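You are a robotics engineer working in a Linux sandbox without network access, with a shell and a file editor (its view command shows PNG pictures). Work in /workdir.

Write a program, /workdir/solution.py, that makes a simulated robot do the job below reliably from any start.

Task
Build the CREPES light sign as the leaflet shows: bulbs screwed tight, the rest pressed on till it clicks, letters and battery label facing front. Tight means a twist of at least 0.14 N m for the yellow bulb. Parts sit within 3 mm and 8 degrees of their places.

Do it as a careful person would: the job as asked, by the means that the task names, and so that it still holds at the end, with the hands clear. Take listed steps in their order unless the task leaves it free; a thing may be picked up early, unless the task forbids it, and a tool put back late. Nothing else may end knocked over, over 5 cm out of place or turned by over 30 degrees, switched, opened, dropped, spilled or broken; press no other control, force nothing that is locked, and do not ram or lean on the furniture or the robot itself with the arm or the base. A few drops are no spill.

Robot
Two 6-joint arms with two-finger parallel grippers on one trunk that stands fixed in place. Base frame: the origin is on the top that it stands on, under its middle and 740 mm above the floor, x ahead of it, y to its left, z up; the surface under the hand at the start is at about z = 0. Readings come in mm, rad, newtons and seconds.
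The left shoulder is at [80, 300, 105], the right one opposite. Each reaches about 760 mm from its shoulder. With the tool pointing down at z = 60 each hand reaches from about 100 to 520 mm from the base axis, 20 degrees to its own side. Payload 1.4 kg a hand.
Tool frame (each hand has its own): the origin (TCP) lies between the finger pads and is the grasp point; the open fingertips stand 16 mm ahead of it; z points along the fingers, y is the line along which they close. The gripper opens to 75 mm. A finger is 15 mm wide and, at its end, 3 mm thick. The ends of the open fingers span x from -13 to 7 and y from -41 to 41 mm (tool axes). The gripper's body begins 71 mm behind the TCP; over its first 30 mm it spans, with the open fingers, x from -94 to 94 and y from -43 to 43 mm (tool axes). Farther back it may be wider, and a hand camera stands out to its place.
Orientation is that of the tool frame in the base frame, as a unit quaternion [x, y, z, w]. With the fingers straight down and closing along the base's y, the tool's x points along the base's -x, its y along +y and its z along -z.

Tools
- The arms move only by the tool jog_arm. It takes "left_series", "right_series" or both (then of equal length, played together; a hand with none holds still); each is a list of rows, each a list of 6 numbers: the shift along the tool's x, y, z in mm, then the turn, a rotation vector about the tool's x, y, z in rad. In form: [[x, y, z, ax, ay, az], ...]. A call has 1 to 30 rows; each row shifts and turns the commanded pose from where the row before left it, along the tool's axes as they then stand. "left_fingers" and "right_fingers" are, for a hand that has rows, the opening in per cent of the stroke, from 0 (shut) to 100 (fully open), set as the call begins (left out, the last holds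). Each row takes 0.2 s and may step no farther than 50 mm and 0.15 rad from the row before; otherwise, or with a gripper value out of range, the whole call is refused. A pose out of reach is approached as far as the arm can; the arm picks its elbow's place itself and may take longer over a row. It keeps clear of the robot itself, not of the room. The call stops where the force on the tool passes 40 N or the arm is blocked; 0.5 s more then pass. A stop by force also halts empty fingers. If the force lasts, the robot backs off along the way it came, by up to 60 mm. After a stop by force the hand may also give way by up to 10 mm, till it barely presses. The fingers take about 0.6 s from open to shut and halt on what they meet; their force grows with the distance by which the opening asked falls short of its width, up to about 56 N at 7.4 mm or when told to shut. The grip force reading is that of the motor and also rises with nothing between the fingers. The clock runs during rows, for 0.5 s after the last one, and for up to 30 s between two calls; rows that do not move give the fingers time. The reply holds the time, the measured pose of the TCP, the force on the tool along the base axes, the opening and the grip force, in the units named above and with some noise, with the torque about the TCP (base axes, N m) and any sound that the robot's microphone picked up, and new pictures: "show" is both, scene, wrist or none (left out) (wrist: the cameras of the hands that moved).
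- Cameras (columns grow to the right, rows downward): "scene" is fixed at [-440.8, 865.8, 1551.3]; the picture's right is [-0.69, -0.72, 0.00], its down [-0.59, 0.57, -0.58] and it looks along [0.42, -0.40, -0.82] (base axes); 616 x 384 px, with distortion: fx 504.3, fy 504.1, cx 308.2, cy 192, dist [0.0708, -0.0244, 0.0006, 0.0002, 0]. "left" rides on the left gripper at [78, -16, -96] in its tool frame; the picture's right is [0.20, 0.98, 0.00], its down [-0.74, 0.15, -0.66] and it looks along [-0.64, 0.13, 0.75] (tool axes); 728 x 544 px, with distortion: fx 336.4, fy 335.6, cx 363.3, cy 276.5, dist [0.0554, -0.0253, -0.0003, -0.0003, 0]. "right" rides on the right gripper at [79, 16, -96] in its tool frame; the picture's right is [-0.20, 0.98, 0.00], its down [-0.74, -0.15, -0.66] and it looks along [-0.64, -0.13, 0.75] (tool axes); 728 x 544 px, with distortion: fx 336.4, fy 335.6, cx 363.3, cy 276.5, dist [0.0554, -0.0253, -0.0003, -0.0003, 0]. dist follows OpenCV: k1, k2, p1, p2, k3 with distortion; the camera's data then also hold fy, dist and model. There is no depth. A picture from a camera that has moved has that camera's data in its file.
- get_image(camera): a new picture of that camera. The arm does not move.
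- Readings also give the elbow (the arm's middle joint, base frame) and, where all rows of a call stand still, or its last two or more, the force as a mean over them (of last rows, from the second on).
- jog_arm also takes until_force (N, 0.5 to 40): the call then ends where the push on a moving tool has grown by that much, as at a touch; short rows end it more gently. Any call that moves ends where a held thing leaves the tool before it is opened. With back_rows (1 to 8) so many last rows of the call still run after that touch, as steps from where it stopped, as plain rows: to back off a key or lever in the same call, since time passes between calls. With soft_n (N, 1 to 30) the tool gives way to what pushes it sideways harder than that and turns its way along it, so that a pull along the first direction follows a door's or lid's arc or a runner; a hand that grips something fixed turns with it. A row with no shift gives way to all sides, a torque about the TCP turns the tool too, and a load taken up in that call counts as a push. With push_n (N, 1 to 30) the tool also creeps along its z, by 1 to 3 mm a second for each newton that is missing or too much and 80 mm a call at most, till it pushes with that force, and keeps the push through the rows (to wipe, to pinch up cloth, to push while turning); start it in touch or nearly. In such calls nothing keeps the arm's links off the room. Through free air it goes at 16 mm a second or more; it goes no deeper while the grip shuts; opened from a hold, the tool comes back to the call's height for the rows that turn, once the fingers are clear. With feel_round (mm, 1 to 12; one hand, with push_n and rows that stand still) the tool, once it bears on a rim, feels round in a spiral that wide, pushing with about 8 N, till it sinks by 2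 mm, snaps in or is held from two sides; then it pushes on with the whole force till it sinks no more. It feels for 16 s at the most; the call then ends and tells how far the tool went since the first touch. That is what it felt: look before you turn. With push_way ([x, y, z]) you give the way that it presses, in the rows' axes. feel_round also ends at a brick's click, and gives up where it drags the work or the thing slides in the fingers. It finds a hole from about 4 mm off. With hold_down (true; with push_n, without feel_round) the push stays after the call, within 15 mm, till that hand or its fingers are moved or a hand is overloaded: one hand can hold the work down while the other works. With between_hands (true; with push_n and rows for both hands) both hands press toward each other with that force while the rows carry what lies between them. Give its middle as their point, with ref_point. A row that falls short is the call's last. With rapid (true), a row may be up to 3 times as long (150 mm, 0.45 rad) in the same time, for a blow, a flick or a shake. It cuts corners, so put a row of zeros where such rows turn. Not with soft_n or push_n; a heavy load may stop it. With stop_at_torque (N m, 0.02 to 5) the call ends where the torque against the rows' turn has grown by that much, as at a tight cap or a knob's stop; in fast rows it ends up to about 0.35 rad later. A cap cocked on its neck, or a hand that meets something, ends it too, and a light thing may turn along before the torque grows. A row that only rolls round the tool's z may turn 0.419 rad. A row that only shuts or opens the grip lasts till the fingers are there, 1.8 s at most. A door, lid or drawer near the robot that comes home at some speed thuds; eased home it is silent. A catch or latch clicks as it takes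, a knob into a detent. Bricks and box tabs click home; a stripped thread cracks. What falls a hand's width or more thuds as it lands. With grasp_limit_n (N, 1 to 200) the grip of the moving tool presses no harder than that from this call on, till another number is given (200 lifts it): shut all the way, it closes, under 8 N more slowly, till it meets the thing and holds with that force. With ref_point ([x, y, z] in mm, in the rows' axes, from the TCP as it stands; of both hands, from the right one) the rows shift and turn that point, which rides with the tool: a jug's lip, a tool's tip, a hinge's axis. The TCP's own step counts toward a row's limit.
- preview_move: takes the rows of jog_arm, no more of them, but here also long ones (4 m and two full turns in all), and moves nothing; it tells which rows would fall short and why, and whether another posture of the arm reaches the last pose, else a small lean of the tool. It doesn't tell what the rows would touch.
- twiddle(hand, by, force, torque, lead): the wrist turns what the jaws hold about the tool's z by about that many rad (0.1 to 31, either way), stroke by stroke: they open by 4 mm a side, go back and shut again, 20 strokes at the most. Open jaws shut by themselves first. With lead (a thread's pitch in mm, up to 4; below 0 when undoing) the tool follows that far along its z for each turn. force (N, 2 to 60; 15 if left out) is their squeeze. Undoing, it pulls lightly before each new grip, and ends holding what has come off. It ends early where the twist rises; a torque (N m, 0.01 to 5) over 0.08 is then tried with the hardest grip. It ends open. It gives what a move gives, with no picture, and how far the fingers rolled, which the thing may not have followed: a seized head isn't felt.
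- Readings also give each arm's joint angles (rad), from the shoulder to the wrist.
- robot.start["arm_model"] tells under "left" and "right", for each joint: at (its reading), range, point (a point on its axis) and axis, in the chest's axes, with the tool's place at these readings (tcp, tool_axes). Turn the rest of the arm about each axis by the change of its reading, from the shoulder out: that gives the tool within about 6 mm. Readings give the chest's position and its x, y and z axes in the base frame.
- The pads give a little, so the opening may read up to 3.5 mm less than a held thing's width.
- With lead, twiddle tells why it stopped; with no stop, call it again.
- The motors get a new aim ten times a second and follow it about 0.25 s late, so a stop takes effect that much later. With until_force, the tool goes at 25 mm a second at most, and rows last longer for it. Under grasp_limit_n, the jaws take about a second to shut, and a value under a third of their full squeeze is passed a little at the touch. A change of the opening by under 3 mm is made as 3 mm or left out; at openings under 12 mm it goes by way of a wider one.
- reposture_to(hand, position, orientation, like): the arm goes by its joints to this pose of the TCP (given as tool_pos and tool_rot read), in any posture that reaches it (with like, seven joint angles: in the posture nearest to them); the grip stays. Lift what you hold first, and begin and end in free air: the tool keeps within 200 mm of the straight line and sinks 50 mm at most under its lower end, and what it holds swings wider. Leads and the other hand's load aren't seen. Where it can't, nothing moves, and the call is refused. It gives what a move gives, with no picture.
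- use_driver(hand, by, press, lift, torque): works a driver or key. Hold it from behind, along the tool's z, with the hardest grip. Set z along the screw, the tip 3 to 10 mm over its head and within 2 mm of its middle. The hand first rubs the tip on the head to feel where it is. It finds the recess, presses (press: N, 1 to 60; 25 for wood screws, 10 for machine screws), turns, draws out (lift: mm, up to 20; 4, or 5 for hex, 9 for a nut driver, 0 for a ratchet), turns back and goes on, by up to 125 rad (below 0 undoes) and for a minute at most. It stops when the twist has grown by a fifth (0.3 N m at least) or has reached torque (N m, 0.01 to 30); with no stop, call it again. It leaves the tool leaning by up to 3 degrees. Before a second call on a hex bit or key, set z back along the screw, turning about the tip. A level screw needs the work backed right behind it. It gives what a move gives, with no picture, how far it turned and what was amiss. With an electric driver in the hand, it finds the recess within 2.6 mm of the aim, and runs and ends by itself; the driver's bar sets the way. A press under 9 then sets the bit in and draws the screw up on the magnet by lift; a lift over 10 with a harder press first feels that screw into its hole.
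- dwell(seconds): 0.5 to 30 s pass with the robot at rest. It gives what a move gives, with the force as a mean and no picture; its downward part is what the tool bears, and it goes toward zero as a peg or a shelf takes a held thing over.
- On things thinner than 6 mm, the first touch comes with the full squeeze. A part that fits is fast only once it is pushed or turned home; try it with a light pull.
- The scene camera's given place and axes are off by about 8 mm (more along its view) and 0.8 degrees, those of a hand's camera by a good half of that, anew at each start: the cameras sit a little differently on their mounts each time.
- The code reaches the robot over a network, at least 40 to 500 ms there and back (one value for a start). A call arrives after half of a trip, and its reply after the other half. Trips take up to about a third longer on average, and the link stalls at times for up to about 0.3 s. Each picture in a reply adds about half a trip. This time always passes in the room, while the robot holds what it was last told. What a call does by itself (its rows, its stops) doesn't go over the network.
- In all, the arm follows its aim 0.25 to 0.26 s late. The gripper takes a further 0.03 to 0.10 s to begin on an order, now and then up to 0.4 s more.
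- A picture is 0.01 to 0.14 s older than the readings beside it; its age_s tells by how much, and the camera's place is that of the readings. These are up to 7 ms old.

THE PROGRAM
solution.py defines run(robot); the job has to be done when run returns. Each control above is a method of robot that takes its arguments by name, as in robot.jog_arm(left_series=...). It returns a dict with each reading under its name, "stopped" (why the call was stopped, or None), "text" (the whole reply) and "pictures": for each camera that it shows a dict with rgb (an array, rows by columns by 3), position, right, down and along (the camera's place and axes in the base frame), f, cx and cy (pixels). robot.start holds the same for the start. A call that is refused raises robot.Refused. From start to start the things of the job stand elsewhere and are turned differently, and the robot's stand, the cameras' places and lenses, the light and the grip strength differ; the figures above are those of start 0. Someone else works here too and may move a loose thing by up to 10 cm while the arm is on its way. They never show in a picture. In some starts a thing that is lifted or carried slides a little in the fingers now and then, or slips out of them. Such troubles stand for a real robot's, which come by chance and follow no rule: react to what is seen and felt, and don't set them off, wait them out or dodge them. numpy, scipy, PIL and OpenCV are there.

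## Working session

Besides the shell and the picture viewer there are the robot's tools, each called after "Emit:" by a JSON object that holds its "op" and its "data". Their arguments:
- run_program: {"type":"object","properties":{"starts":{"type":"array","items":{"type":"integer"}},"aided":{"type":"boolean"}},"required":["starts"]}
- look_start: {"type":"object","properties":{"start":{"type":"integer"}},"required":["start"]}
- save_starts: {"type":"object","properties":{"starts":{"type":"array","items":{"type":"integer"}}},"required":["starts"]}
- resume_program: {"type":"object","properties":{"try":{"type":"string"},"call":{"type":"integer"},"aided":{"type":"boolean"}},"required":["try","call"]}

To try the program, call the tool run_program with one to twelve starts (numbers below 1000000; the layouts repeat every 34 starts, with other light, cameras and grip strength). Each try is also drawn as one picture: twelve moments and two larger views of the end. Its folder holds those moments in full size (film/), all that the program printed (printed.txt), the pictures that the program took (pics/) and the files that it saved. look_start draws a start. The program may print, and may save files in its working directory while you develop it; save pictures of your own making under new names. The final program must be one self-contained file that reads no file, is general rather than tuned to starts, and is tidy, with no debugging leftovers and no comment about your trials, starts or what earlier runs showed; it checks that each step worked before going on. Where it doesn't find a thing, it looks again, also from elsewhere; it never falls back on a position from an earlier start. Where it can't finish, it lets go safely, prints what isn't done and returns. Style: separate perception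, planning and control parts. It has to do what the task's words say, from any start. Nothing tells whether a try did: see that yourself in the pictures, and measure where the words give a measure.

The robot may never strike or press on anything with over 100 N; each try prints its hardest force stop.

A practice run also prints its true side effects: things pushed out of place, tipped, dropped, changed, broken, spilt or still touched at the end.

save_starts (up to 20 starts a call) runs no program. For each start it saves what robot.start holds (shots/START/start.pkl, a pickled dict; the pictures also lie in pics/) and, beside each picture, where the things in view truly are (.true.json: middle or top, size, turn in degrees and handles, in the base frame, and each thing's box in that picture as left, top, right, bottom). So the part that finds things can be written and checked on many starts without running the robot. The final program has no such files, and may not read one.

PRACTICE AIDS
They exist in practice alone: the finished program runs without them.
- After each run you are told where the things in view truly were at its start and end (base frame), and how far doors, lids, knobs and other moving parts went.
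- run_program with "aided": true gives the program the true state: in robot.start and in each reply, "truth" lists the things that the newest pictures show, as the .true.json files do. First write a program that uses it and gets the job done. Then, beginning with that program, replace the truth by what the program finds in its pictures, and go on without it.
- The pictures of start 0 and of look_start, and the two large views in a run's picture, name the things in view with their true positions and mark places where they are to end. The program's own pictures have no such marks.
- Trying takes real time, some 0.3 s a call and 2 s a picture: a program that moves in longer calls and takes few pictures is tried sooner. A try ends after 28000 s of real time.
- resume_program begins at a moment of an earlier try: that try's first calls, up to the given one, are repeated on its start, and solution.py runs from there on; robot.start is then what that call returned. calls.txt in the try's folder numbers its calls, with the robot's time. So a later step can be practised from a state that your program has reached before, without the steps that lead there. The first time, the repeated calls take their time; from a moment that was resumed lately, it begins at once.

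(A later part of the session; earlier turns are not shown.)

```bash
cd /workdir; cat src/80*.py src/90*.py
```

```text
# ----------------------------------------------------------------------------------------------
# Control: taking, carrying and putting down
# ----------------------------------------------------------------------------------------------

PARKED = np.array([-0.5, -0.35, 1.2, 1.45, np.pi / 2, 0.0])


class NoWay(Setback):
    """No free way was found, and nothing has moved."""


@dataclass
class Hold:
    """A part in a hand: its pose in the tool frame as it was gripped, and as it was last seen."""
    arm: Arm
    thing: Thing
    grip: Grip
    gripped: np.ndarray
    in_tool: np.ndarray

    @property
    def pose(self):
        return self.arm.tool @ self.in_tool

    def tool_for(self, frame):
        return frame @ inverse(self.in_tool)


class Mover:
    """Moves the arms and the parts about without touching anything else."""

    def __init__(self, rig, eyes, room):
        self.rig, self.eyes, self.room = rig, eyes, room
        self.hold = None

    def reach(self, arm, without=None):
        heights = self.room.heights(without)
        parked, points, _ = arm_chain(OTHER[arm.hand], PARKED)
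        for x, y, _ in np.linspace(points[0], parked[:3, 3], 4):
            stamp_column(heights, x, y, 80, WALL)
        return Reach(arm.shape, self.rig.calibration, Terrain(heights))

    def reaches(self, without):
        return {hand: self.reach(arm, without) for hand, arm in self.rig.arms.items()}

    def move(self, arm, ends, gap=None, look=False, **options):
        """Runs through row ends that should meet nothing."""
        stopped = arm.jog(ends + ends[-1:] * look, gap, look, **options)
        if look and not stopped and arm.astray(ends[-1]):
            arm.resume()
            stopped = "it fell short" if apart(arm.reading, ends[-1])[0] > 20.0 else None
        self.checked(stopped)

    def checked(self, stopped=None):
        """Makes sure that a held part is still there and that the last move was not stopped."""
        hold = self.hold
        if hold and hold.arm.gap < 0.45 * hold.grip.width:
            hold.thing.pose, hold.thing.dropped, self.hold = hold.pose, True, None
            self.room.lose(hold.thing)
            raise Setback(f"the {hold.thing.kind.name} slipped out of the fingers")
        if stopped:
            raise Setback(f"a move was cut short: {stopped}")

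    def travel(self, arm, joints, gap=None, first=(), look=True):
        """Goes through the row ends of first, then by a free way to the joint angles."""
        hold = self.hold if self.hold and self.hold.arm is arm else None
        start = arm_joints(arm.hand, first[-1]) if len(first) else arm.joints
        load = carry(hold.in_tool, hold.thing.kind.shell) if hold else None
        path = self.reach(arm, hold and hold.thing).route(start, joints, max(arm.gap, gap or 0.0), load)
        if path is None:
            raise NoWay(f"no free way for the {arm.hand} arm")
        self.move(arm, [*first, *arm.way(path)], gap, look)

    def rise(self, arm, height):
        """Raises the hand straight up, if it is lower than that."""
        reach, steps = self.reach(arm), np.arange(0.0, height - arm.tool[2, 3], 10.0)
        if len(steps) > 1:
            arm.jog(arm.way(np.array([reach.raised(arm.joints, step) for step in steps])))

    def park(self, arm):
        if np.abs(arm.joints - PARKED)[:5].max() > 0.1:
            self.travel(arm, np.append(PARKED[:5], np.clip(arm.joints[5], -1.0, 1.0)), look=False)

    def working_arm(self, hand):
        self.park(self.rig.arms[OTHER[hand]])
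        return self.rig.arms[hand]

    def bring(self, arm, tool, within, tries=2):
        """Corrects the aim till the tool is that near a pose; returns how far off it stays."""
        for _ in range(tries):
            distance, angle = apart(arm.tool, tool)
            if distance < within and angle < within / 80 or distance > 9.0:
                break
            arm.correct(tool)
        return apart(arm.tool, tool)[0]

    def back_off(self, arm, gap=None, look=False):
        """Opens the fingers, if asked, and draws the hand back along itself."""
        if gap is not None:
            arm.grip(gap)
        here = arm.tool
        ends = arm.line(here, self.reach(arm).eased(here @ shift(0, 0, -BACK_OFF)), STEADY)
        arm.jog(ends + ends[-1:] * look, look=look)

    def come_near(self, hand, thing, source, tool, gap):
        """Goes to just behind a tool pose at a part and measures the part; returns the arm and both poses anew."""
        arm = self.working_arm(hand)
        reach = self.reach(arm, thing)
        self.travel(arm, reach.joints(reach.eased(tool @ shift(0, 0, -BACK_OFF))), gap)
        found = self.sight(arm, thing, source)
        corrected = found @ inverse(source) @ tool
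        distance, angle = apart(tool, corrected)
        if distance > 16 or angle > 0.25 or reach.room(corrected) < -0.01 or reach.hand_clearance(corrected, gap) < 0.0:
            raise Setback(f"the {thing.kind.name} does not lie as was thought")
        return arm, found, corrected

    def sight(self, arm, thing, source):
        """Measures a resting part from nearby and makes sure what it is."""
        picture, kind = self.eyes.picture(arm), thing.kind
        others = [(other.kind.model, other.pose) for other in self.room.things if other is not thing]
        fit, found = self.eyes.find_nearby(picture, kind, source, others + [(self.eyes.base, self.rig.calibration.base)])
        face_on = abs(unit(picture.camera[:3, 3] - thing.middle) @ source[:3, 1]) > 0.55
        if kind.colour == RED and fit.count > 20 and face_on and thing.credit < np.inf:
            self.room.rename(thing, self.eyes.likeliest_letter(picture, kind, found))
            if thing.kind is not kind:
                raise Setback(f"the {kind.name} has turned out to be the {thing.kind.name}")
        if fit.support < 0.4 or fit.count < 20:
            self.room.lose(thing)
            raise Setback(f"the {kind.name} is not where it was")
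        if abs(source[2, 3] - nearest_rest(kind, source)[0][2, 3]) < 8:
            found[2, 3] = nearest_rest(kind, source)[0][2, 3]
            self.eyes.learn(picture, fit, found)
        thing.pose = nearest_rest(kind, picture.camera @ fit.seen_from)[1]
        return thing.pose

    def take(self, thing, transfer):
        """Goes to a part, measures it from nearby and grips it."""
        grip, gap = transfer.grip, opening_for(transfer.grip.width)
        thing.shunned.append((transfer.hand, grip))
        arm, source, tool = self.come_near(transfer.hand, thing, transfer.source, transfer.source @ grip.tool, gap)
        over = self.reach(arm).eased(tool @ shift(0, 0, -0.75 * BACK_OFF))
        stopped = arm.jog(arm.line(arm.tool, over, SLOW) + arm.line(over, tool, (12.0, 0.04)))
        if not stopped and self.bring(arm, tool, 1.8) < 5.0:
            arm.grip(0.0, grasp_limit_n=thing.kind.squeeze)
            if abs(arm.gap - grip.width + 1.0) < 5.0:
                astray = to_step(inverse(arm.tool) @ tool) * ([1, 0, 1, 1, 1, 1] if thing.kind.name == "bulb" else
                                                               [1, 0, 1, 0, 1, 0])
                in_tool = from_step(astray) @ inverse(grip.tool)
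                self.hold, thing.seat = Hold(arm, thing, grip, in_tool, in_tool), None
                return
        self.back_off(arm, gap)
        raise Setback(f"the {thing.kind.name} was not gripped")

    def regard(self, picture):
        """Measures anew how the held part sits in the fingers, and whether it has slid."""
        hold = self.hold
        hold.in_tool, slid = self.eyes.find_held(picture, hold.thing.kind, hold.gripped)
        if slid:
            hold.gripped = hold.in_tool

    def carry_over(self, target, lift, over):
        """Lifts the held part and brings it to that high over a pose."""
        arm, first = self.hold.arm, []
        here, reach = arm.tool, self.reach(arm, self.hold.thing)
        if lift:
            first += arm.line(here, shift(0, 0, lift) @ here, SLOW)
            first += arm.line(shift(0, 0, lift) @ here, reach.eased(shift(0, 0, lift + 15) @ here), STEADY)
        self.travel(arm, reach.joints(reach.eased(self.hold.tool_for(shift(0, 0, over) @ target))), first=first)

    def put_down(self, target):
        """Sets the held part, which hangs just over a place on the table, down there."""
        hold, arm = self.hold, self.hold.arm
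        self.regard(self.eyes.picture(arm))
        tool, reach = hold.tool_for(shift(0, 0, -1.5) @ target), self.reach(arm, hold.thing)
        if reach.room(tool) < -0.03 or reach.hand_clearance(tool, opening_for(hold.grip.width)) < -6.0:
            raise NoWay(f"the {hold.thing.kind.name} has slid too far to be put down there")
        over = reach.eased(shift(0, 0, 10) @ tool)
        arm.jog(arm.line(arm.tool, over, SLOW) + arm.line(over, tool, (5.0, 0.03)))
        self.checked()
        self.let_go(shift(*(hold.pose - target)[:2, 3], 0) @ target, opening_for(hold.grip.width))

    def let_go(self, frame, gap, seat=None):
        hold, self.hold = self.hold, None
        hold.thing.pose, hold.thing.seat, hold.thing.shunned = frame, seat, []
        self.room.follow_base()
        self.back_off(hold.arm, gap)

    def drag(self, thing, drag):
        """Presses the shut fingertips on a part and draws it along the table."""
        arm, source, tool = self.come_near(drag.hand, thing, thing.pose, drag.tool, 0.0)
        over, pressed = shift(0, 0, 12) @ tool, shift(0, 0, -8) @ tool
        end = shift(*drag.pull) @ pressed
        arm.jog(arm.line(arm.tool, over, SLOW) + arm.line(over, pressed, (6.0, 0.03)) + [arm.as_read(pressed)] * 2
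                + arm.line(pressed, end, (10.0, 0.05)) + [arm.as_read(end)] * 2)
        arm.jog(arm.line(arm.tool, self.reach(arm).eased(shift(0, 0, 40) @ arm.tool), STEADY))
        thing.pose = shift(*0.8 * drag.pull) @ source
        self.room.lose(thing)
# ----------------------------------------------------------------------------------------------
# The job
# ----------------------------------------------------------------------------------------------

MOST_MOVES = 16


class Job:
    """The leaflet's steps, each tried anew from what is seen till it is done."""

    def __init__(self, robot):
        self.rig, self.kinds, self.random = Rig(robot), kit(), np.random.default_rng(0)
        self.eyes = Eyes(self.rig, self.kinds)
        self.room = Room(self.rig.calibration, self.eyes.base)
        self.mover = Mover(self.rig, self.eyes, self.room)
        self.scout = Scout(self.mover, self.random)
        self.fitter = Fitter(self.mover)
        self.screwer = Screwer(self.fitter)
        self.setbacks = 0

    def open_seats(self):
        return [seat for seat in self.room.seats if not any(thing.seated and thing.seat is seat for thing in self.room.things)]

    def build(self):
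        self.scout.survey()
        base = self.rig.calibration.base
        bulbs = np.mean([thing.middle for thing in self.scout.find(self.kinds["bulb"])] or [base[:3, 3]], 0)
        foot = ARM_FOOT * [1, np.sign(bulbs[1]), 1]
        sockets = sorted(self.room.seats[:len(SOCKETS)], key=lambda seat: -norm((base @ seat.frame)[:3, 3] - foot))
        for seat in sockets + self.room.seats[len(SOCKETS):]:
            self.fill(seat)

    def fill(self, seat):
        self.setbacks = 0
        for _ in range(MOST_MOVES):
            try:
                self.advance(seat)
            except Setback as setback:
                print(f"{seat.name}: {setback}")
                self.setbacks += 1
                if isinstance(setback, BaseAstray):
                    self.scout.find_base()
                self.put_away()
            if seat not in self.open_seats():
                return

    def advance(self, seat):
        """Brings a part one move nearer to being fast in a seat."""
        things = self.scout.find(self.kinds[seat.kind])
        if not things:
            raise Setback(f"no {seat.kind} was found")
        things = [thing for thing in things if thing.seat is seat] or things
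        if seat.kind == "bulb" and things[0].seat is seat:
            self.screwer.screw_tight(things[0])
            return
        if seat.kind == "battery" and things[0].upright and not things[0].oriented:
            self.scout.read_label(things[0])
        thing, chain = self.choose(things, seat)
        if chain:
            lift = self.lift_at(thing)
            self.mover.take(thing, chain[0])
            self.deliver(chain[0].station, chain[0].target, lift)
        else:
            self.make_reachable(thing, seat)

    def deliver(self, station, target, lift):
        """Brings the held part to a pose at a station and leaves it there."""
        if station.seat is None:
            self.mover.carry_over(target, lift, station.lift + 10.0)
            self.mover.put_down(target)
        elif station.seat.kind == "bulb":
            self.screwer.set_in(station.seat, self.fitter.approach(station.seat, target, lift))
        else:
            self.fitter.press_home(station.seat, self.fitter.approach(station.seat, target, lift))

    @staticmethod
    def lift_at(thing):
        """How far a part has to go straight up from where it rests."""
        if thing.seat:
            return thing.seat.lead + 8.0
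        return 24.0 if thing.kind.name == "bulb" or carry(thing.pose, thing.kind.shell)[:, 2].min() > 15.0 else 12.0

    def station_at(self, seat, cost=0.0):
        spins = SPINS if self.kinds[seat.kind].round else np.eye(4)[None]
        return Station(self.rig.calibration.base @ seat.frame @ spins, seat.lead + 10.0, cost, seat)

    def layovers(self, thing, seat=None):
        """The stations at which a part can be left on its way to a seat."""
        kind = thing.kind
        if kind.name == "bulb":
            return [self.station_at(other, 0.5) for other in self.room.empty_seats(kind) if other is not seat]
        return [Station(shift(*place, 0) @ SPINS @ rest, 12.0,
                        0.002 * max(0.0, 110.0 - width) + self.random.uniform(0, 0.01 + 0.1 * self.setbacks))
                for place, width in self.room.free_spots(thing) for rest in kind.rests[:kind.layovers]
                if width > 62 or abs(rest[2, 2]) > 0.9]

    def choose(self, things, seat):
        """The part with the cheapest chain of transfers to a seat, and that chain (empty if there is none)."""
        plans = []
        for thing in things:
            here = Station(thing.pose @ SPINS if thing.kind.round else thing.pose[None], self.lift_at(thing))
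            planner = TransferPlanner(thing.kind, self.mover.reaches(thing), [here, *self.layovers(thing, seat), self.station_at(seat)],
                                      thing.shunned, direct=seat.kind != "battery" or thing.oriented)
            plans.append((*planner.plan(), thing))
        _, chain, thing = min(plans, key=lambda plan: (plan[0], foot_distance(plan[2].middle)))
        return thing, chain

    def make_reachable(self, thing, seat):
        """With no chain of transfers: draws a far part nearer, else looks for more free space."""
        far, self.setbacks = foot_distance(thing.middle) > 470, self.setbacks + 1
        low = carry(thing.pose, thing.kind.shell)[:, 2].max() < 45
        drag = plan_drag(self.mover.reaches(thing), thing.kind, thing.pose, self.random) if low else None
        if drag and (far or self.setbacks > 2):
            self.mover.drag(thing, drag)
            return
        for centre in (thing.middle, (self.rig.calibration.base @ seat.frame)[:3, 3]):
            points = table_points(centre, 200.0, 20)
            unseen = self.room.unexplained()[map_cells(points)] > LEVELS[1]
            if unseen.any():
                self.scout.look_round(Wish(points[unseen], 300.0, tried=thing.views))

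    def put_away(self):
        """After a setback: sets a held part down wherever that can be done."""
        hold = self.mover.hold
        if hold is None:
            return
        thing, places = hold.thing, []
        reach, gap = self.mover.reach(hold.arm, thing), opening_for(hold.grip.width)
        stations = self.layovers(thing)
        if thing.kind.name == "bulb" and abs(thing.pose[2, 3] - BLOCK_FLOOR) < 8.0:
            stations.append(Station(thing.pose @ SPINS, 24.0, 1.5))
        for station in stations:
            tools = hold.tool_for(station.poses)
            room = np.minimum(reach.room(tools), reach.room(shift(0, 0, station.lift) @ tools))
            for index in np.flatnonzero(room > 0.05):
                if reach.hand_clearance(tools[index], gap) > 3.0:
                    travel = np.abs(reach.joints(tools[index]) - hold.arm.joints).max()
                    places.append((station.cost + 0.3 * travel - min(room[index], 0.2), station, station.poses[index]))
        for _, station, target in sorted(places, key=lambda place: place[0])[:12]:
            try:
                self.deliver(station, target, 24.0 * (hold.pose[2, 3] < 75))
            except Setback as setback:
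                print(f"{thing.kind.name}: {setback}")
            if self.mover.hold is None:
                thing.shunned.append((hold.arm.hand, hold.grip))
                return
        raise Setback(f"the {thing.kind.name} can not be put down")

    def finish(self):
        for arm in self.rig.arms.values():
            try:
                self.mover.park(arm)
            except Setback:
                self.mover.rise(arm, TALLEST)
        if self.open_seats():
            print("Not done: " + ", ".join(seat.name for seat in self.open_seats()))
        else:
            print("The sign is built.")


def run(robot):
    job = Job(robot)
    try:
        job.build()
    except Setback as setback:
        print(f"Stopped: {setback}")
    job.finish()
```

```bash
cd /workdir; cat src/70*.py src/82*.py src/85*.py; cat dev/w.py dev/v1.py
```

```text
# ----------------------------------------------------------------------------------------------
# Control: the arms
# ----------------------------------------------------------------------------------------------

MOST_ROWS = 30
SWIFT, FAST, STEADY, SLOW = (90.0, 0.28), (46.0, 0.14), (22.0, 0.07), (8.0, 0.03)
# How far a joint's aim runs ahead before it follows (rad), and how hard it then presses (N m per rad).
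SLACK, STIFFNESS = np.radians([0.1, 0.4, 0.4, 0.3, 0.4, 0.2]), np.array([330.0, 330.0, 330.0, 13.0, 13.0, 13.0])


class Setback(Exception):
    """A step did not go as planned; the caller looks again and plans anew."""


def paced(poses, pace, gentle_ends=False):
    """Row ends along a stack of poses (the first left out), at most a pace (mm, rad) apart."""
    steps = to_step(inverse(poses[:-1]) @ poses[1:])
    lengths = np.maximum(np.linalg.norm(steps[:, :3], axis=1) / pace[0], np.linalg.norm(steps[:, 3:], axis=1) / pace[1])
    marks = np.concatenate([[0.0], np.cumsum(lengths + 1e-9)])
    sizes = np.ones(int(np.ceil(marks[-1])))
    if gentle_ends:
        sizes = np.concatenate([[0.4], sizes, [0.4]])
    ends = []
    for mark in np.cumsum(sizes) / sizes.sum() * marks[-1]:
        k = min(np.searchsorted(marks, mark), len(poses) - 1) - 1
        ends.append(blend(poses[k], poses[k + 1], (mark - marks[k]) / (marks[k + 1] - marks[k])))
    return ends


class Arm:
    """One arm: its readings, its true pose, and moves given as true poses."""

    def __init__(self, rig, hand):
        self.rig, self.hand, self.calibration = rig, hand, rig.calibration
        self.shape = HandShape(hand)
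        self.aim = self.reading
        self.mount, self.mount_support = None, 0.0

    def value(self, name):
        return self.rig.reply[f"{self.hand}_{name}"]

    @property
    def reading(self):
        return pose(Rotation.from_quat(self.value("tool_rot")).as_matrix(), self.value("tool_pos"))

    @property
    def joints(self):
        return arm_joints(self.hand, self.reading)

    @property
    def tool(self):
        return self.calibration.true_tool(self.hand, self.joints)

    @property
    def gap(self):
        return self.value("finger_gap")

    def joints_for(self, tool):
        return self.calibration.read_joints(self.hand, tool)

    def as_read(self, tool):
        return arm_pose(self.hand, self.joints_for(tool))

    def astray(self, end):
        """Whether the tool is farther from a row end than the joints' slack explains."""
        distance, angle = apart(self.reading, end)
        return distance > 9.0 or angle > 0.06

    def line(self, start, end, pace):
        """Row ends for a straight move between true poses."""
        return paced(np.array([self.as_read(start), self.as_read(end)]), pace)

    def way(self, joints, pace=FAST):
        """Row ends for a route given in joint angles."""
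        return paced(arm_pose(self.hand, joints), pace, gentle_ends=True)

    def rows(self, ends, longest):
        """The rows that lead from the present aim through these poses."""
        rows = []
        for start, end in zip([self.aim] + ends, ends):
            stops = [start] + paced(np.array([start, end]), longest)
            rows += [to_step(inverse(a) @ b).round(5).tolist() for a, b in zip(stops, stops[1:])]
        return rows

    def jog(self, ends, gap=None, look=False, **options):
        """Runs through row ends (as read); returns why it was stopped, or None."""
        rows = self.rows(ends, (147.0, 0.44) if options.get("rapid") else (49.0, 0.148))
        if gap is not None:
            options[f"{self.hand}_fingers"] = float(np.clip(100 * gap / STROKE, 0, 100))
        for chunk in np.array_split(np.arange(len(rows)), -(-len(rows) // MOST_ROWS)):
            if look and chunk[-1] == len(rows) - 1:
                options["show"] = "wrist"
            reply = self.rig.call("jog_arm", **{f"{self.hand}_series": [rows[k] for k in chunk]}, **options)
            halted = reply["stopped"] or next((key for key in reply if "out of reach" in key), None)
            if halted:
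                self.aim = self.reading
                return reply["stopped"] or (halted if self.astray(ends[-1]) else None)
        self.aim = ends[-1]
        return None

    def resume(self):
        """Takes the aim back to where the tool is, after it has not got to a row end."""
        self.jog([self.reading])
        if self.astray(self.aim):
            self.aim = self.reading

    def grip(self, gap, **options):
        return self.jog([self.aim], gap, **options)

    def correct(self, tool, pace=SLOW, look=False):
        """Moves the aim by as much as the tool is off a true pose."""
        ends = paced(np.array([self.aim, self.aim @ inverse(self.reading) @ self.as_read(tool)]), pace)
        return self.jog(ends + ends[-1:] * look, look=look)


class Descent:
    """Comes down to tool poses the same way each time, so that the joints' slack repeats and can be allowed for."""

    def __init__(self, arm, tool):
        back = arm.joints_for(shift(0, 0, 7.0) @ tool) - arm.joints_for(tool)
        self.arm, self.back = arm, np.copysign(np.maximum(np.abs(back), 2.4 * SLACK), back)
        self.lag = -np.copysign(SLACK, back)

    def aim_for(self, tool, extra=0.0):
        return arm_pose(self.arm.hand, self.arm.joints_for(tool) + self.lag + extra)

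    def hover(self, tool, look=True):
        """Goes to a pose in free air and notes how far the joints stay behind; returns what stopped it, or None."""
        over, end = self.aim_for(tool, self.back), self.aim_for(tool)
        ends = paced(np.array([self.arm.aim, over]), (12.0, 0.04)) + [over] + paced(np.array([over, end]), (4.0, 0.03))
        stopped = self.arm.jog(ends + [end], look=look)
        if not stopped and self.arm.astray(end):
            self.arm.resume()
            return "something is in the way"
        self.lag = arm_joints(self.arm.hand, self.arm.aim) - self.arm.joints
        return stopped

    def sink(self, tool):
        return self.arm.jog(paced(np.array([self.arm.aim, self.aim_for(tool)]), (4.0, 0.03)))

    def bear(self, tool, point, force):
        """Aims so that the tool, held up at a pose, presses straight down at a point with that force."""
        _, points, axes = arm_chain(self.arm.hand, self.arm.joints_for(tool))
        torques = 1e-3 * np.sum(np.cross(point - points, -force * UP) * axes, -1)
        start, end = self.arm.aim, self.aim_for(tool, torques / STIFFNESS)
        return self.arm.jog([blend(start, end, share) for share in (0.3, 0.6, 0.8, 1.0, 1.0)])


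class Rig:
    """The robot: its two arms, its last reply and what is known of its errors."""

    def __init__(self, robot):
        self.robot, self.reply, self.heard = robot, robot.start, ""
        self.calibration = Calibration()
        self.arms = {hand: Arm(self, hand) for hand in HANDS}

    def call(self, name, **arguments):
        try:
            self.reply = getattr(self.robot, name)(**arguments)
        except self.robot.Refused as refusal:
            raise Setback(f"a move was refused: {refusal}") from None
        self.heard += str(self.reply.get("heard") or "")
        return self.reply

    @property
    def clicked(self):
        return "snap" in self.heard or "click" in self.heard

    def links(self, seeing):
        """Sets of points whose hulls hold the robot's post and arms, but for one arm's wrist and hand."""
        cube = np.array(list(product((-1.0, 1.0), repeat=3)))
        chains = [(np.array([[0.0, 0.0, 20.0], [0.0, 0.0, 600.0]]), 32.0)]
        for hand, arm in self.arms.items():
            tool, points, _ = arm_chain(hand, self.calibration.true_joints(hand, arm.joints))
            chain = np.vstack([points[0] * [1, 1, 0.3], points[1:5], carry(tool, [-40.0, 0.0, -30.0])])
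            chains.append((chain[:4] if arm is seeing else chain, 42.0))
        for chain, radius in chains:
            for start, end in zip(chain, chain[1:]):
                yield (np.linspace(start, end, 8)[:, None] + radius * cube).reshape(-1, 3)

    def shot(self, hand):
        """A hand's picture: that of the last reply if it has one, else a new one."""
        if hand not in (self.reply.get("pictures") or {}):
            self.arms[hand].jog([self.arms[hand].aim], look=True)
        return self.reply["pictures"][hand]
# ----------------------------------------------------------------------------------------------
# Control: pressing parts home
# ----------------------------------------------------------------------------------------------

PUSHES = (18.0, 26.0, 33.0)
# Where to try a part that does not go in, in mm along and across the camera's line of sight.
NUDGES = ((0.0, 0.0), (1.6, 0.0), (-1.6, 0.0), (0.0, 1.6), (0.0, -1.6), (3.2, 0.0), (-3.2, 0.0))


class BaseAstray(Setback):
    """The sign's base is not where it was."""


class Fitter:
    """Lines a held part up with its seat on the base, lowers it and presses it till it clicks."""

    def __init__(self, mover):
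        self.mover, self.rig, self.eyes, self.room = mover, mover.rig, mover.eyes, mover.room

    def locate(self, picture, seat):
        """A seat's pose as a picture shows it; if it shows too little of the base, as it is known."""
        hold, calibration = self.mover.hold, self.rig.calibration
        others = [(thing.kind.model, thing.pose) for thing in self.room.things if thing.seat]
        others += [(hold.thing.kind.model, hold.pose)] if hold else []
        fit = self.eyes.measure(picture, self.eyes.base, calibration.base, spread_of(1.0, 0.2), [14, 9, 6, 3, 2, 1.5], others)
        if fit.support < 0.3 and fit.shown > 40:
            raise BaseAstray("the base is not where it was")
        distance, angle = apart(calibration.base @ seat.frame, picture.camera @ fit.seen_from @ seat.frame)
        if fit.support < 0.45 or fit.count < 25 or angle > 0.06:
            return calibration.base @ seat.frame
        if distance > 8.0:
            calibration.release_base()
        self.eyes.learn(picture, fit)
        self.room.follow_base()
        return picture.camera @ fit.seen_from @ seat.frame

    def goal(self, seat):
        """Looks at the held part and its seat; returns the pose that the part is to have there."""
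        hold = self.mover.hold
        picture = self.eyes.picture(hold.arm)
        self.mover.regard(picture)
        goal = self.locate(picture, seat)
        if hold.thing.kind.round:
            goal = goal @ pose(turn(2, heading(inverse(goal) @ hold.pose)))
        reach, tool = self.mover.reach(hold.arm, hold.thing), hold.tool_for(goal)
        if reach.room(tool) < -0.04 or reach.hand_clearance(tool, hold.grip.width) < -5.0:
            raise NoWay(f"the {hold.thing.kind.name} has slid too far in the fingers")
        return goal

    def approach(self, seat, target, lift):
        """Carries the held part to its seat, with a halt to look on the way down; returns its pose there."""
        self.mover.carry_over(target, lift, seat.lead + 42.0)
        goal = self.goal(seat)
        self.mover.carry_over(goal, 0.0, seat.lead + 11.0)
        return goal

    def align(self, seat, descent, goal):
        """Brings the held part just over its seat by eye; returns the pose that it is to have there."""
        hold = self.mover.hold
        for count in range(6):
            self.mover.checked(descent.hover(hold.tool_for(shift(0, 0, seat.lead + 4.0) @ goal)))
            goal = self.goal(seat)
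            error, leeway = to_step(inverse(goal) @ hold.pose), 1.0 + 0.3 * count
            if np.hypot(*error[:2]) < 0.6 * leeway and norm(error[3:]) < 0.016 * leeway:
                return goal
        raise Setback(f"the {hold.thing.kind.name} could not be lined up")

    def entries(self, seat, goal, depth, within):
        """Lowers the held part till it is that near its goal, trying round it; yields the descent each time it is."""
        hold = self.mover.hold
        descent = Descent(hold.arm, hold.tool_for(goal))
        for along, across in NUDGES:
            goal = self.align(seat, descent, goal)
            sight = unit((goal - hold.arm.tool @ hold.arm.mount)[:3, 3] * [1, 1, 0])
            nudged = shift(*along * sight + across * np.cross(UP, sight)) @ goal
            if along or across:
                self.mover.checked(descent.hover(hold.tool_for(shift(0, 0, seat.lead + 4.0) @ nudged), look=False))
            self.mover.checked(descent.sink(hold.tool_for(shift(0, 0, -depth) @ nudged)))
            if (hold.pose - goal)[2, 3] < within:
                yield descent, goal
            self.mover.checked(descent.sink(hold.tool_for(shift(0, 0, seat.lead + 8.0) @ nudged)))

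    def press_home(self, seat, goal):
        """Presses the held part, which hangs over its seat, till it clicks, and lets go of it."""
        hold, self.rig.heard = self.mover.hold, ""
        for descent, goal in self.entries(seat, goal, 0.0, 0.55 * seat.lead):
            tool = shift(0, 0, (goal - hold.pose)[2, 3]) @ hold.arm.tool
            for force in PUSHES:
                if self.rig.clicked or descent.bear(tool, (tool @ hold.in_tool)[:3, 3], force):
                    break
            descent.bear(tool, goal[:3, 3], 0.0)
            self.mover.checked()
            if self.rig.clicked:
                hold.thing.seated = True
                self.mover.let_go(goal, opening_for(hold.grip.width, True), seat)
                return
        raise Setback(f"the {hold.thing.kind.name} did not click home")
# ----------------------------------------------------------------------------------------------
# Control: screwing in a bulb
# ----------------------------------------------------------------------------------------------

STROKE_GAP = 2 * GLOBE_RADIUS + 17.0
# The squeeze (N) and the twist that ends a stroke (N m): for running the bulb down, and for making it tight.
SPINNING, TIGHTENING = (12.0, 0.2), (28.0, 0.33)


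class Screwer:
    """Sets a bulb into its socket and turns it tight, stroke by stroke."""

    def __init__(self, fitter):
        self.fitter, self.mover = fitter, fitter.mover
        self.rig, self.eyes, self.room = fitter.rig, fitter.eyes, fitter.room

    def set_in(self, seat, goal):
        """Stands the held bulb, which hangs over a socket, on its thread and lets go of it."""
        for _, goal in self.fitter.entries(seat, goal, 2.0, 3.5):
            self.mover.let_go(goal, STROKE_GAP, seat)
            return
        raise Setback("the bulb did not go into its socket")

    def inspect(self, arm, thing):
        """Measures a bulb in its socket; returns its pose and how far it has still to sink."""
        picture = self.eyes.picture(arm)
        socket = self.fitter.locate(picture, thing.seat)
        rise = self.eyes.find_on_seat(picture, thing.kind, thing.seat, socket)
        if rise is None:
            thing.seat, thing.dropped = None, True
            self.room.lose(thing)
            raise Setback("the bulb is not in its socket")
        thing.pose = socket @ shift(0, 0, rise)
        return thing.pose, rise + THREAD_LENGTH

    def screw_tight(self, thing):
        """Turns a bulb that stands in its socket till the twist rises, and checks that it has gone down."""
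        reaches, planned = self.mover.reaches(thing), thing.pose
        hand, tools = best_stroke(reaches, planned, STROKE_GAP, [hand for hand, grip in thing.shunned if grip is None])
        if len(tools) < 6:
            raise Setback("there is no room to turn the bulb")
        thing.shunned.append((hand, None))
        arm = self.mover.working_arm(hand)
        self.mover.travel(arm, reaches[hand].joints(reaches[hand].eased(tools[0] @ shift(0, 0, -BACK_OFF))), STROKE_GAP)
        found, left = self.inspect(arm, thing)
        tools, sunk = shift(*(found - planned)[:3, 3]) @ tools, 0.0
        self.mover.move(arm, arm.line(arm.tool, tools[0], (12.0, 0.04)))
        tight = False
        while not tight and sunk < left + 6.0:
            turned, twisted = self.turn(arm, sinking(tools, sunk, left), FAST, *SPINNING)
            sunk += turned * THREAD_PITCH / (2 * np.pi)
            if twisted or sunk > left + 1.5:
                turned, tight = self.turn(arm, sinking(tools, sunk, left), STEADY, *TIGHTENING, span=12)
                sunk += 0.2 + turned * THREAD_PITCH / (2 * np.pi)
        if tight and sunk < left - 5.0:
            self.turn(arm, sinking(tools, sunk, left)[::-1], FAST, TIGHTENING[0], 1.0)
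        self.mover.back_off(arm, look=True)
        if self.inspect(arm, thing)[1] > 4.0 or not tight:
            raise Setback("the bulb has not turned tight")
        thing.seated = True

    def turn(self, arm, stroke, pace, squeeze, twist, span=None):
        """Swings the open hand back, grips the globe, turns it and opens; returns the angle and if the twist rose."""
        nearest = np.argmin(norm(to_step(inverse(arm.tool) @ stroke)[:, 3:], axis=1))
        first = max(min(nearest, len(stroke) - span), 0) if span else 0
        if nearest > first:
            self.mover.move(arm, paced(arm.as_read(stroke[first:nearest + 1][::-1]), SWIFT, True), rapid=True)
        arm.grip(0.0, grasp_limit_n=squeeze)
        if abs(arm.gap - 2 * GLOBE_RADIUS + 1.0) > 5.0:
            self.mover.back_off(arm, STROKE_GAP)
            raise Setback("the bulb was not gripped")
        stopped = arm.jog(paced(arm.as_read(stroke[first:][:span]), pace, True), stop_at_torque=twist)
        reached = np.argmin(norm(to_step(inverse(arm.tool) @ stroke)[:, 3:], axis=1))
        arm.grip(STROKE_GAP)
        return (reached - first) * SWEEP_STEP, "torque" in (stopped or "")
import sys,time,traceback,pickle,re,os,builtins
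np.set_printoptions(precision=1,suppress=True,linewidth=200)
_D=np.array([1,1,1,57.3,57.3,57.3]);_N=[];_S={'i':0,'t':0}
def note(*a): _N.append('%d %.0fs '%(_S['i'],_S['t'])+' '.join('%.2f'%x if isinstance(x,float) else str(x) for x in a))
_P=[];CAP=2200
class Cap(BaseException): pass
def print(*a,**k): note('PRINT',*a);_P.append(str(a[0]))
class Rec:
    def __init__(s,robot): s.r=robot;s.start=robot.start;s.Refused=robot.Refused;s.log=[('start',{},s.slim(robot.start))]
    def slim(s,o): return {**o,'pictures':{h:{k:v for k,v in p.items() if k!='rgb'} for h,p in (o.get('pictures') or {}).items()}}
    def __getattr__(s,name):
        def f(**kw):
            if _S['t']>CAP or len(_P)>14: raise Cap
            o=getattr(s.r,name)(**kw);s.log.append((name,kw,s.slim(o)));_S.update(i=len(s.log)-1,t=o.get('time',0))
            extra=[l for l in o['text'].split('\n') if not re.match(r'(time|left_|right_|chest|\w+ joints allow|stops so far|truth)',l)]
            if extra: note('  REPLY',' | '.join(extra)[:260])
            return o
        return f
def hook(cls,name,after,before=None):
    old=getattr(cls,name)
    def new(self,*a,**k):
        b=before(self,*a,**k) if before else None
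        r=old(self,*a,**k)
        try: after(self,r,b,*a,**k)
        except Exception as x: note('hook',name,repr(x))
        return r
    setattr(cls,name,new)
def tru(rig,name,p):
    w={'bulb':'yellow'}.get(name,name if len(name)>1 else 'letter '+name.lower());T=[t for t in rig.reply.get('truth',[]) if w in t['name']]
    if not T: return ''
    t=min(T,key=lambda t:norm(np.array(t['centre'])-p));return 'TRUE %s yaw %s tilt %s'%(t['centre'],t['yaw'],t['tilt'])
hook(Scout,'look',lambda s,r,b,w,*a:note('look',w.distance,*[(p.arm.hand,p.camera[:3,3].round().tolist()) for p in r]))
hook(Eyes,'search_base',lambda s,f,b,p:f and note('  base',p.arm.hand,f.support,f.count))
hook(Scout,'_study',lambda s,r,b,*a,**k:note('things',*['%s(%d,%d)%.1f%s'%(t.kind.name[:3],*t.middle[:2],t.credit,'' if nearest_rest(t.kind,t.pose)[0] is t.kind.rests[0] else '*') for t in s.room.things if t not in b]),lambda s,*a,**k:list(s.room.things))
hook(Job,'choose',lambda s,r,b,th,seat:note('PLAN',seat.name,r[0].middle.round(),*['%s/%d>%s%s'%(c.hand[0],57.3*np.arccos(-c.grip.tool[2,2].clip(-1,1)),c.target[:3,3].round(),'u' if c.target[2,2]>.9 else 'l') for c in r[1]],'cpu %.1f'%(time.process_time()-b)),lambda *a:time.process_time())
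hook(Eyes,'find_nearby',lambda s,r,b,p,k,g,*a:note('  sight',k.name,r[0].support,r[0].count,to_step(inverse(g)@p.camera@r[0].seen_from)*_D))
hook(Eyes,'find_held',lambda s,r,b,p,k,g:note('  held','SLID' if r[1] else '',to_step(r[0]@inverse(g))*_D,'gap',p.gap,*['%.2f/%d'%(f.support,f.count) for f in _S.pop('fits',[])]))
hook(Eyes,'measure_held',lambda s,r,b,*a:_S.setdefault('fits',[]).append(r))
hook(Eyes,'read_label',lambda s,r,b,p,f:note('  label',None if r is None else (r[2,2].round(),(r[:3,1]@f[:3,1]).round())))
hook(Mover,'take',lambda s,r,b,t,tr:note('  took',s.hold.arm.gap,to_step(s.hold.in_tool@tr.grip.tool)*_D,'F',s.hold.arm.value('wrist_force')))
hook(Mover,'put_down',lambda s,r,b,t:note('  put'))
hook(Mover,'drag',lambda s,r,b,t,d:note('  dragged',d.hand,d.pull,57.3*np.arccos(-d.tool[2,2])))
def _loc(s,r,b,p,seat):
    h=s.mover.hold
    e=to_step(inverse(r@pose(turn(2,heading(inverse(r)@h.pose)*h.thing.kind.round)))@h.pose)*_D if h else ''
    note('  seat',e,'%.2f/%d'%(_S['m'].support,_S['m'].count),'moved',(inverse(b)@r)[:3,3],tru(s.rig,h.thing.kind.name,r[:3,3]) if h else '')
hook(Eyes,'measure',lambda s,r,*a,**k:_S.update(m=r));hook(Fitter,'locate',_loc,lambda s,p,seat:s.rig.calibration.base@seat.frame)
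hook(Fitter,'align',lambda s,r,*a:_S.update(goal=r,mover=s.mover))
hook(Calibration,'release_base',lambda *a:note('BASE RELEASED'))
def _err(): h=_S['mover'].hold;return to_step(inverse(_S['goal'])@h.pose)*_D,h.arm.value('wrist_force')
hook(Descent,'sink',lambda s,r,b,t:note('  sink',*_err()))
hook(Descent,'bear',lambda s,r,b,t,p,f:note('  bear',f,*_err()))
hook(Screwer,'inspect',lambda s,r,b,a,t:note('  bulb left',r[1],'%.2f/%d'%(_S['m'].support,_S['m'].count),tru(s.rig,'bulb',t.middle)))
hook(Screwer,'turn',lambda s,r,b,a,st,p,sq,tw,**k:note('  turn',sq,len(st),'%.0f deg'%(57.3*r[0]),r[1],_S.get('tq')))
def _jog(s,r,b,ends,gap=None,look=False,**o):
    if 'stop_at_torque' in o: _S['tq']='tq %s F %s gf %s'%(s.value('torque'),s.value('wrist_force'),s.value('finger_force'))
    elif norm(s.value('wrist_force'))>14 and not sys._getframe(2).f_code.co_name=='bear': note('  FORCE',s.value('wrist_force'),sys._getframe(2).f_code.co_name)
hook(Arm,'jog',_jog);hook(Arm,'resume',lambda *a:note('  RESUME'))
hook(Job,'fill',lambda s,r,b,seat:note('DONE' if seat not in s.open_seats() else 'FAILED',seat.name))
_run=run
def run(robot):
    robot=Rec(robot);t0=time.time();note(os.getcwd())
    try:
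        if 'variant' in globals(): variant(robot)
        _run(robot)
    except Cap: note('CAP');_P.append('CAP')
    except Exception: note(traceback.format_exc());builtins.print(traceback.format_exc()[-500:])
    finally:
        note('real',time.time()-t0,'cpu',time.process_time());builtins.print(_N[-1],len(_P),'prints, last:',_P[-1:])
        if type(robot.r).__name__!="Replay": pickle.dump(robot.log,open('log.pkl','wb'));open('notes.txt','w').write('\n'.join(_N)+'\n')
CAP=520
def variant(robot):
    sys.path.insert(0,'/workdir/dev');from lay import layout
    c=[t for t in robot.start['truth'] if 'sign base' in t['name']][0]['centre']
    s=[k for k in range(34) if any('sign base' in t['name'] and np.allclose(t['centre'],c,atol=2) for t in layout(k))][0]
    want={0:[0,4,6],5:[0,1],3:[4,6,7],13:[4,5,6],1:[7,8,9],22:[0,9,10]}[s];fill=Job.fill;n=[0]
    def f(self,seat):
        n[0]+=1
        if n[0]-1 in want and _S['t']<400: fill(self,seat)
    Job.fill=f
```

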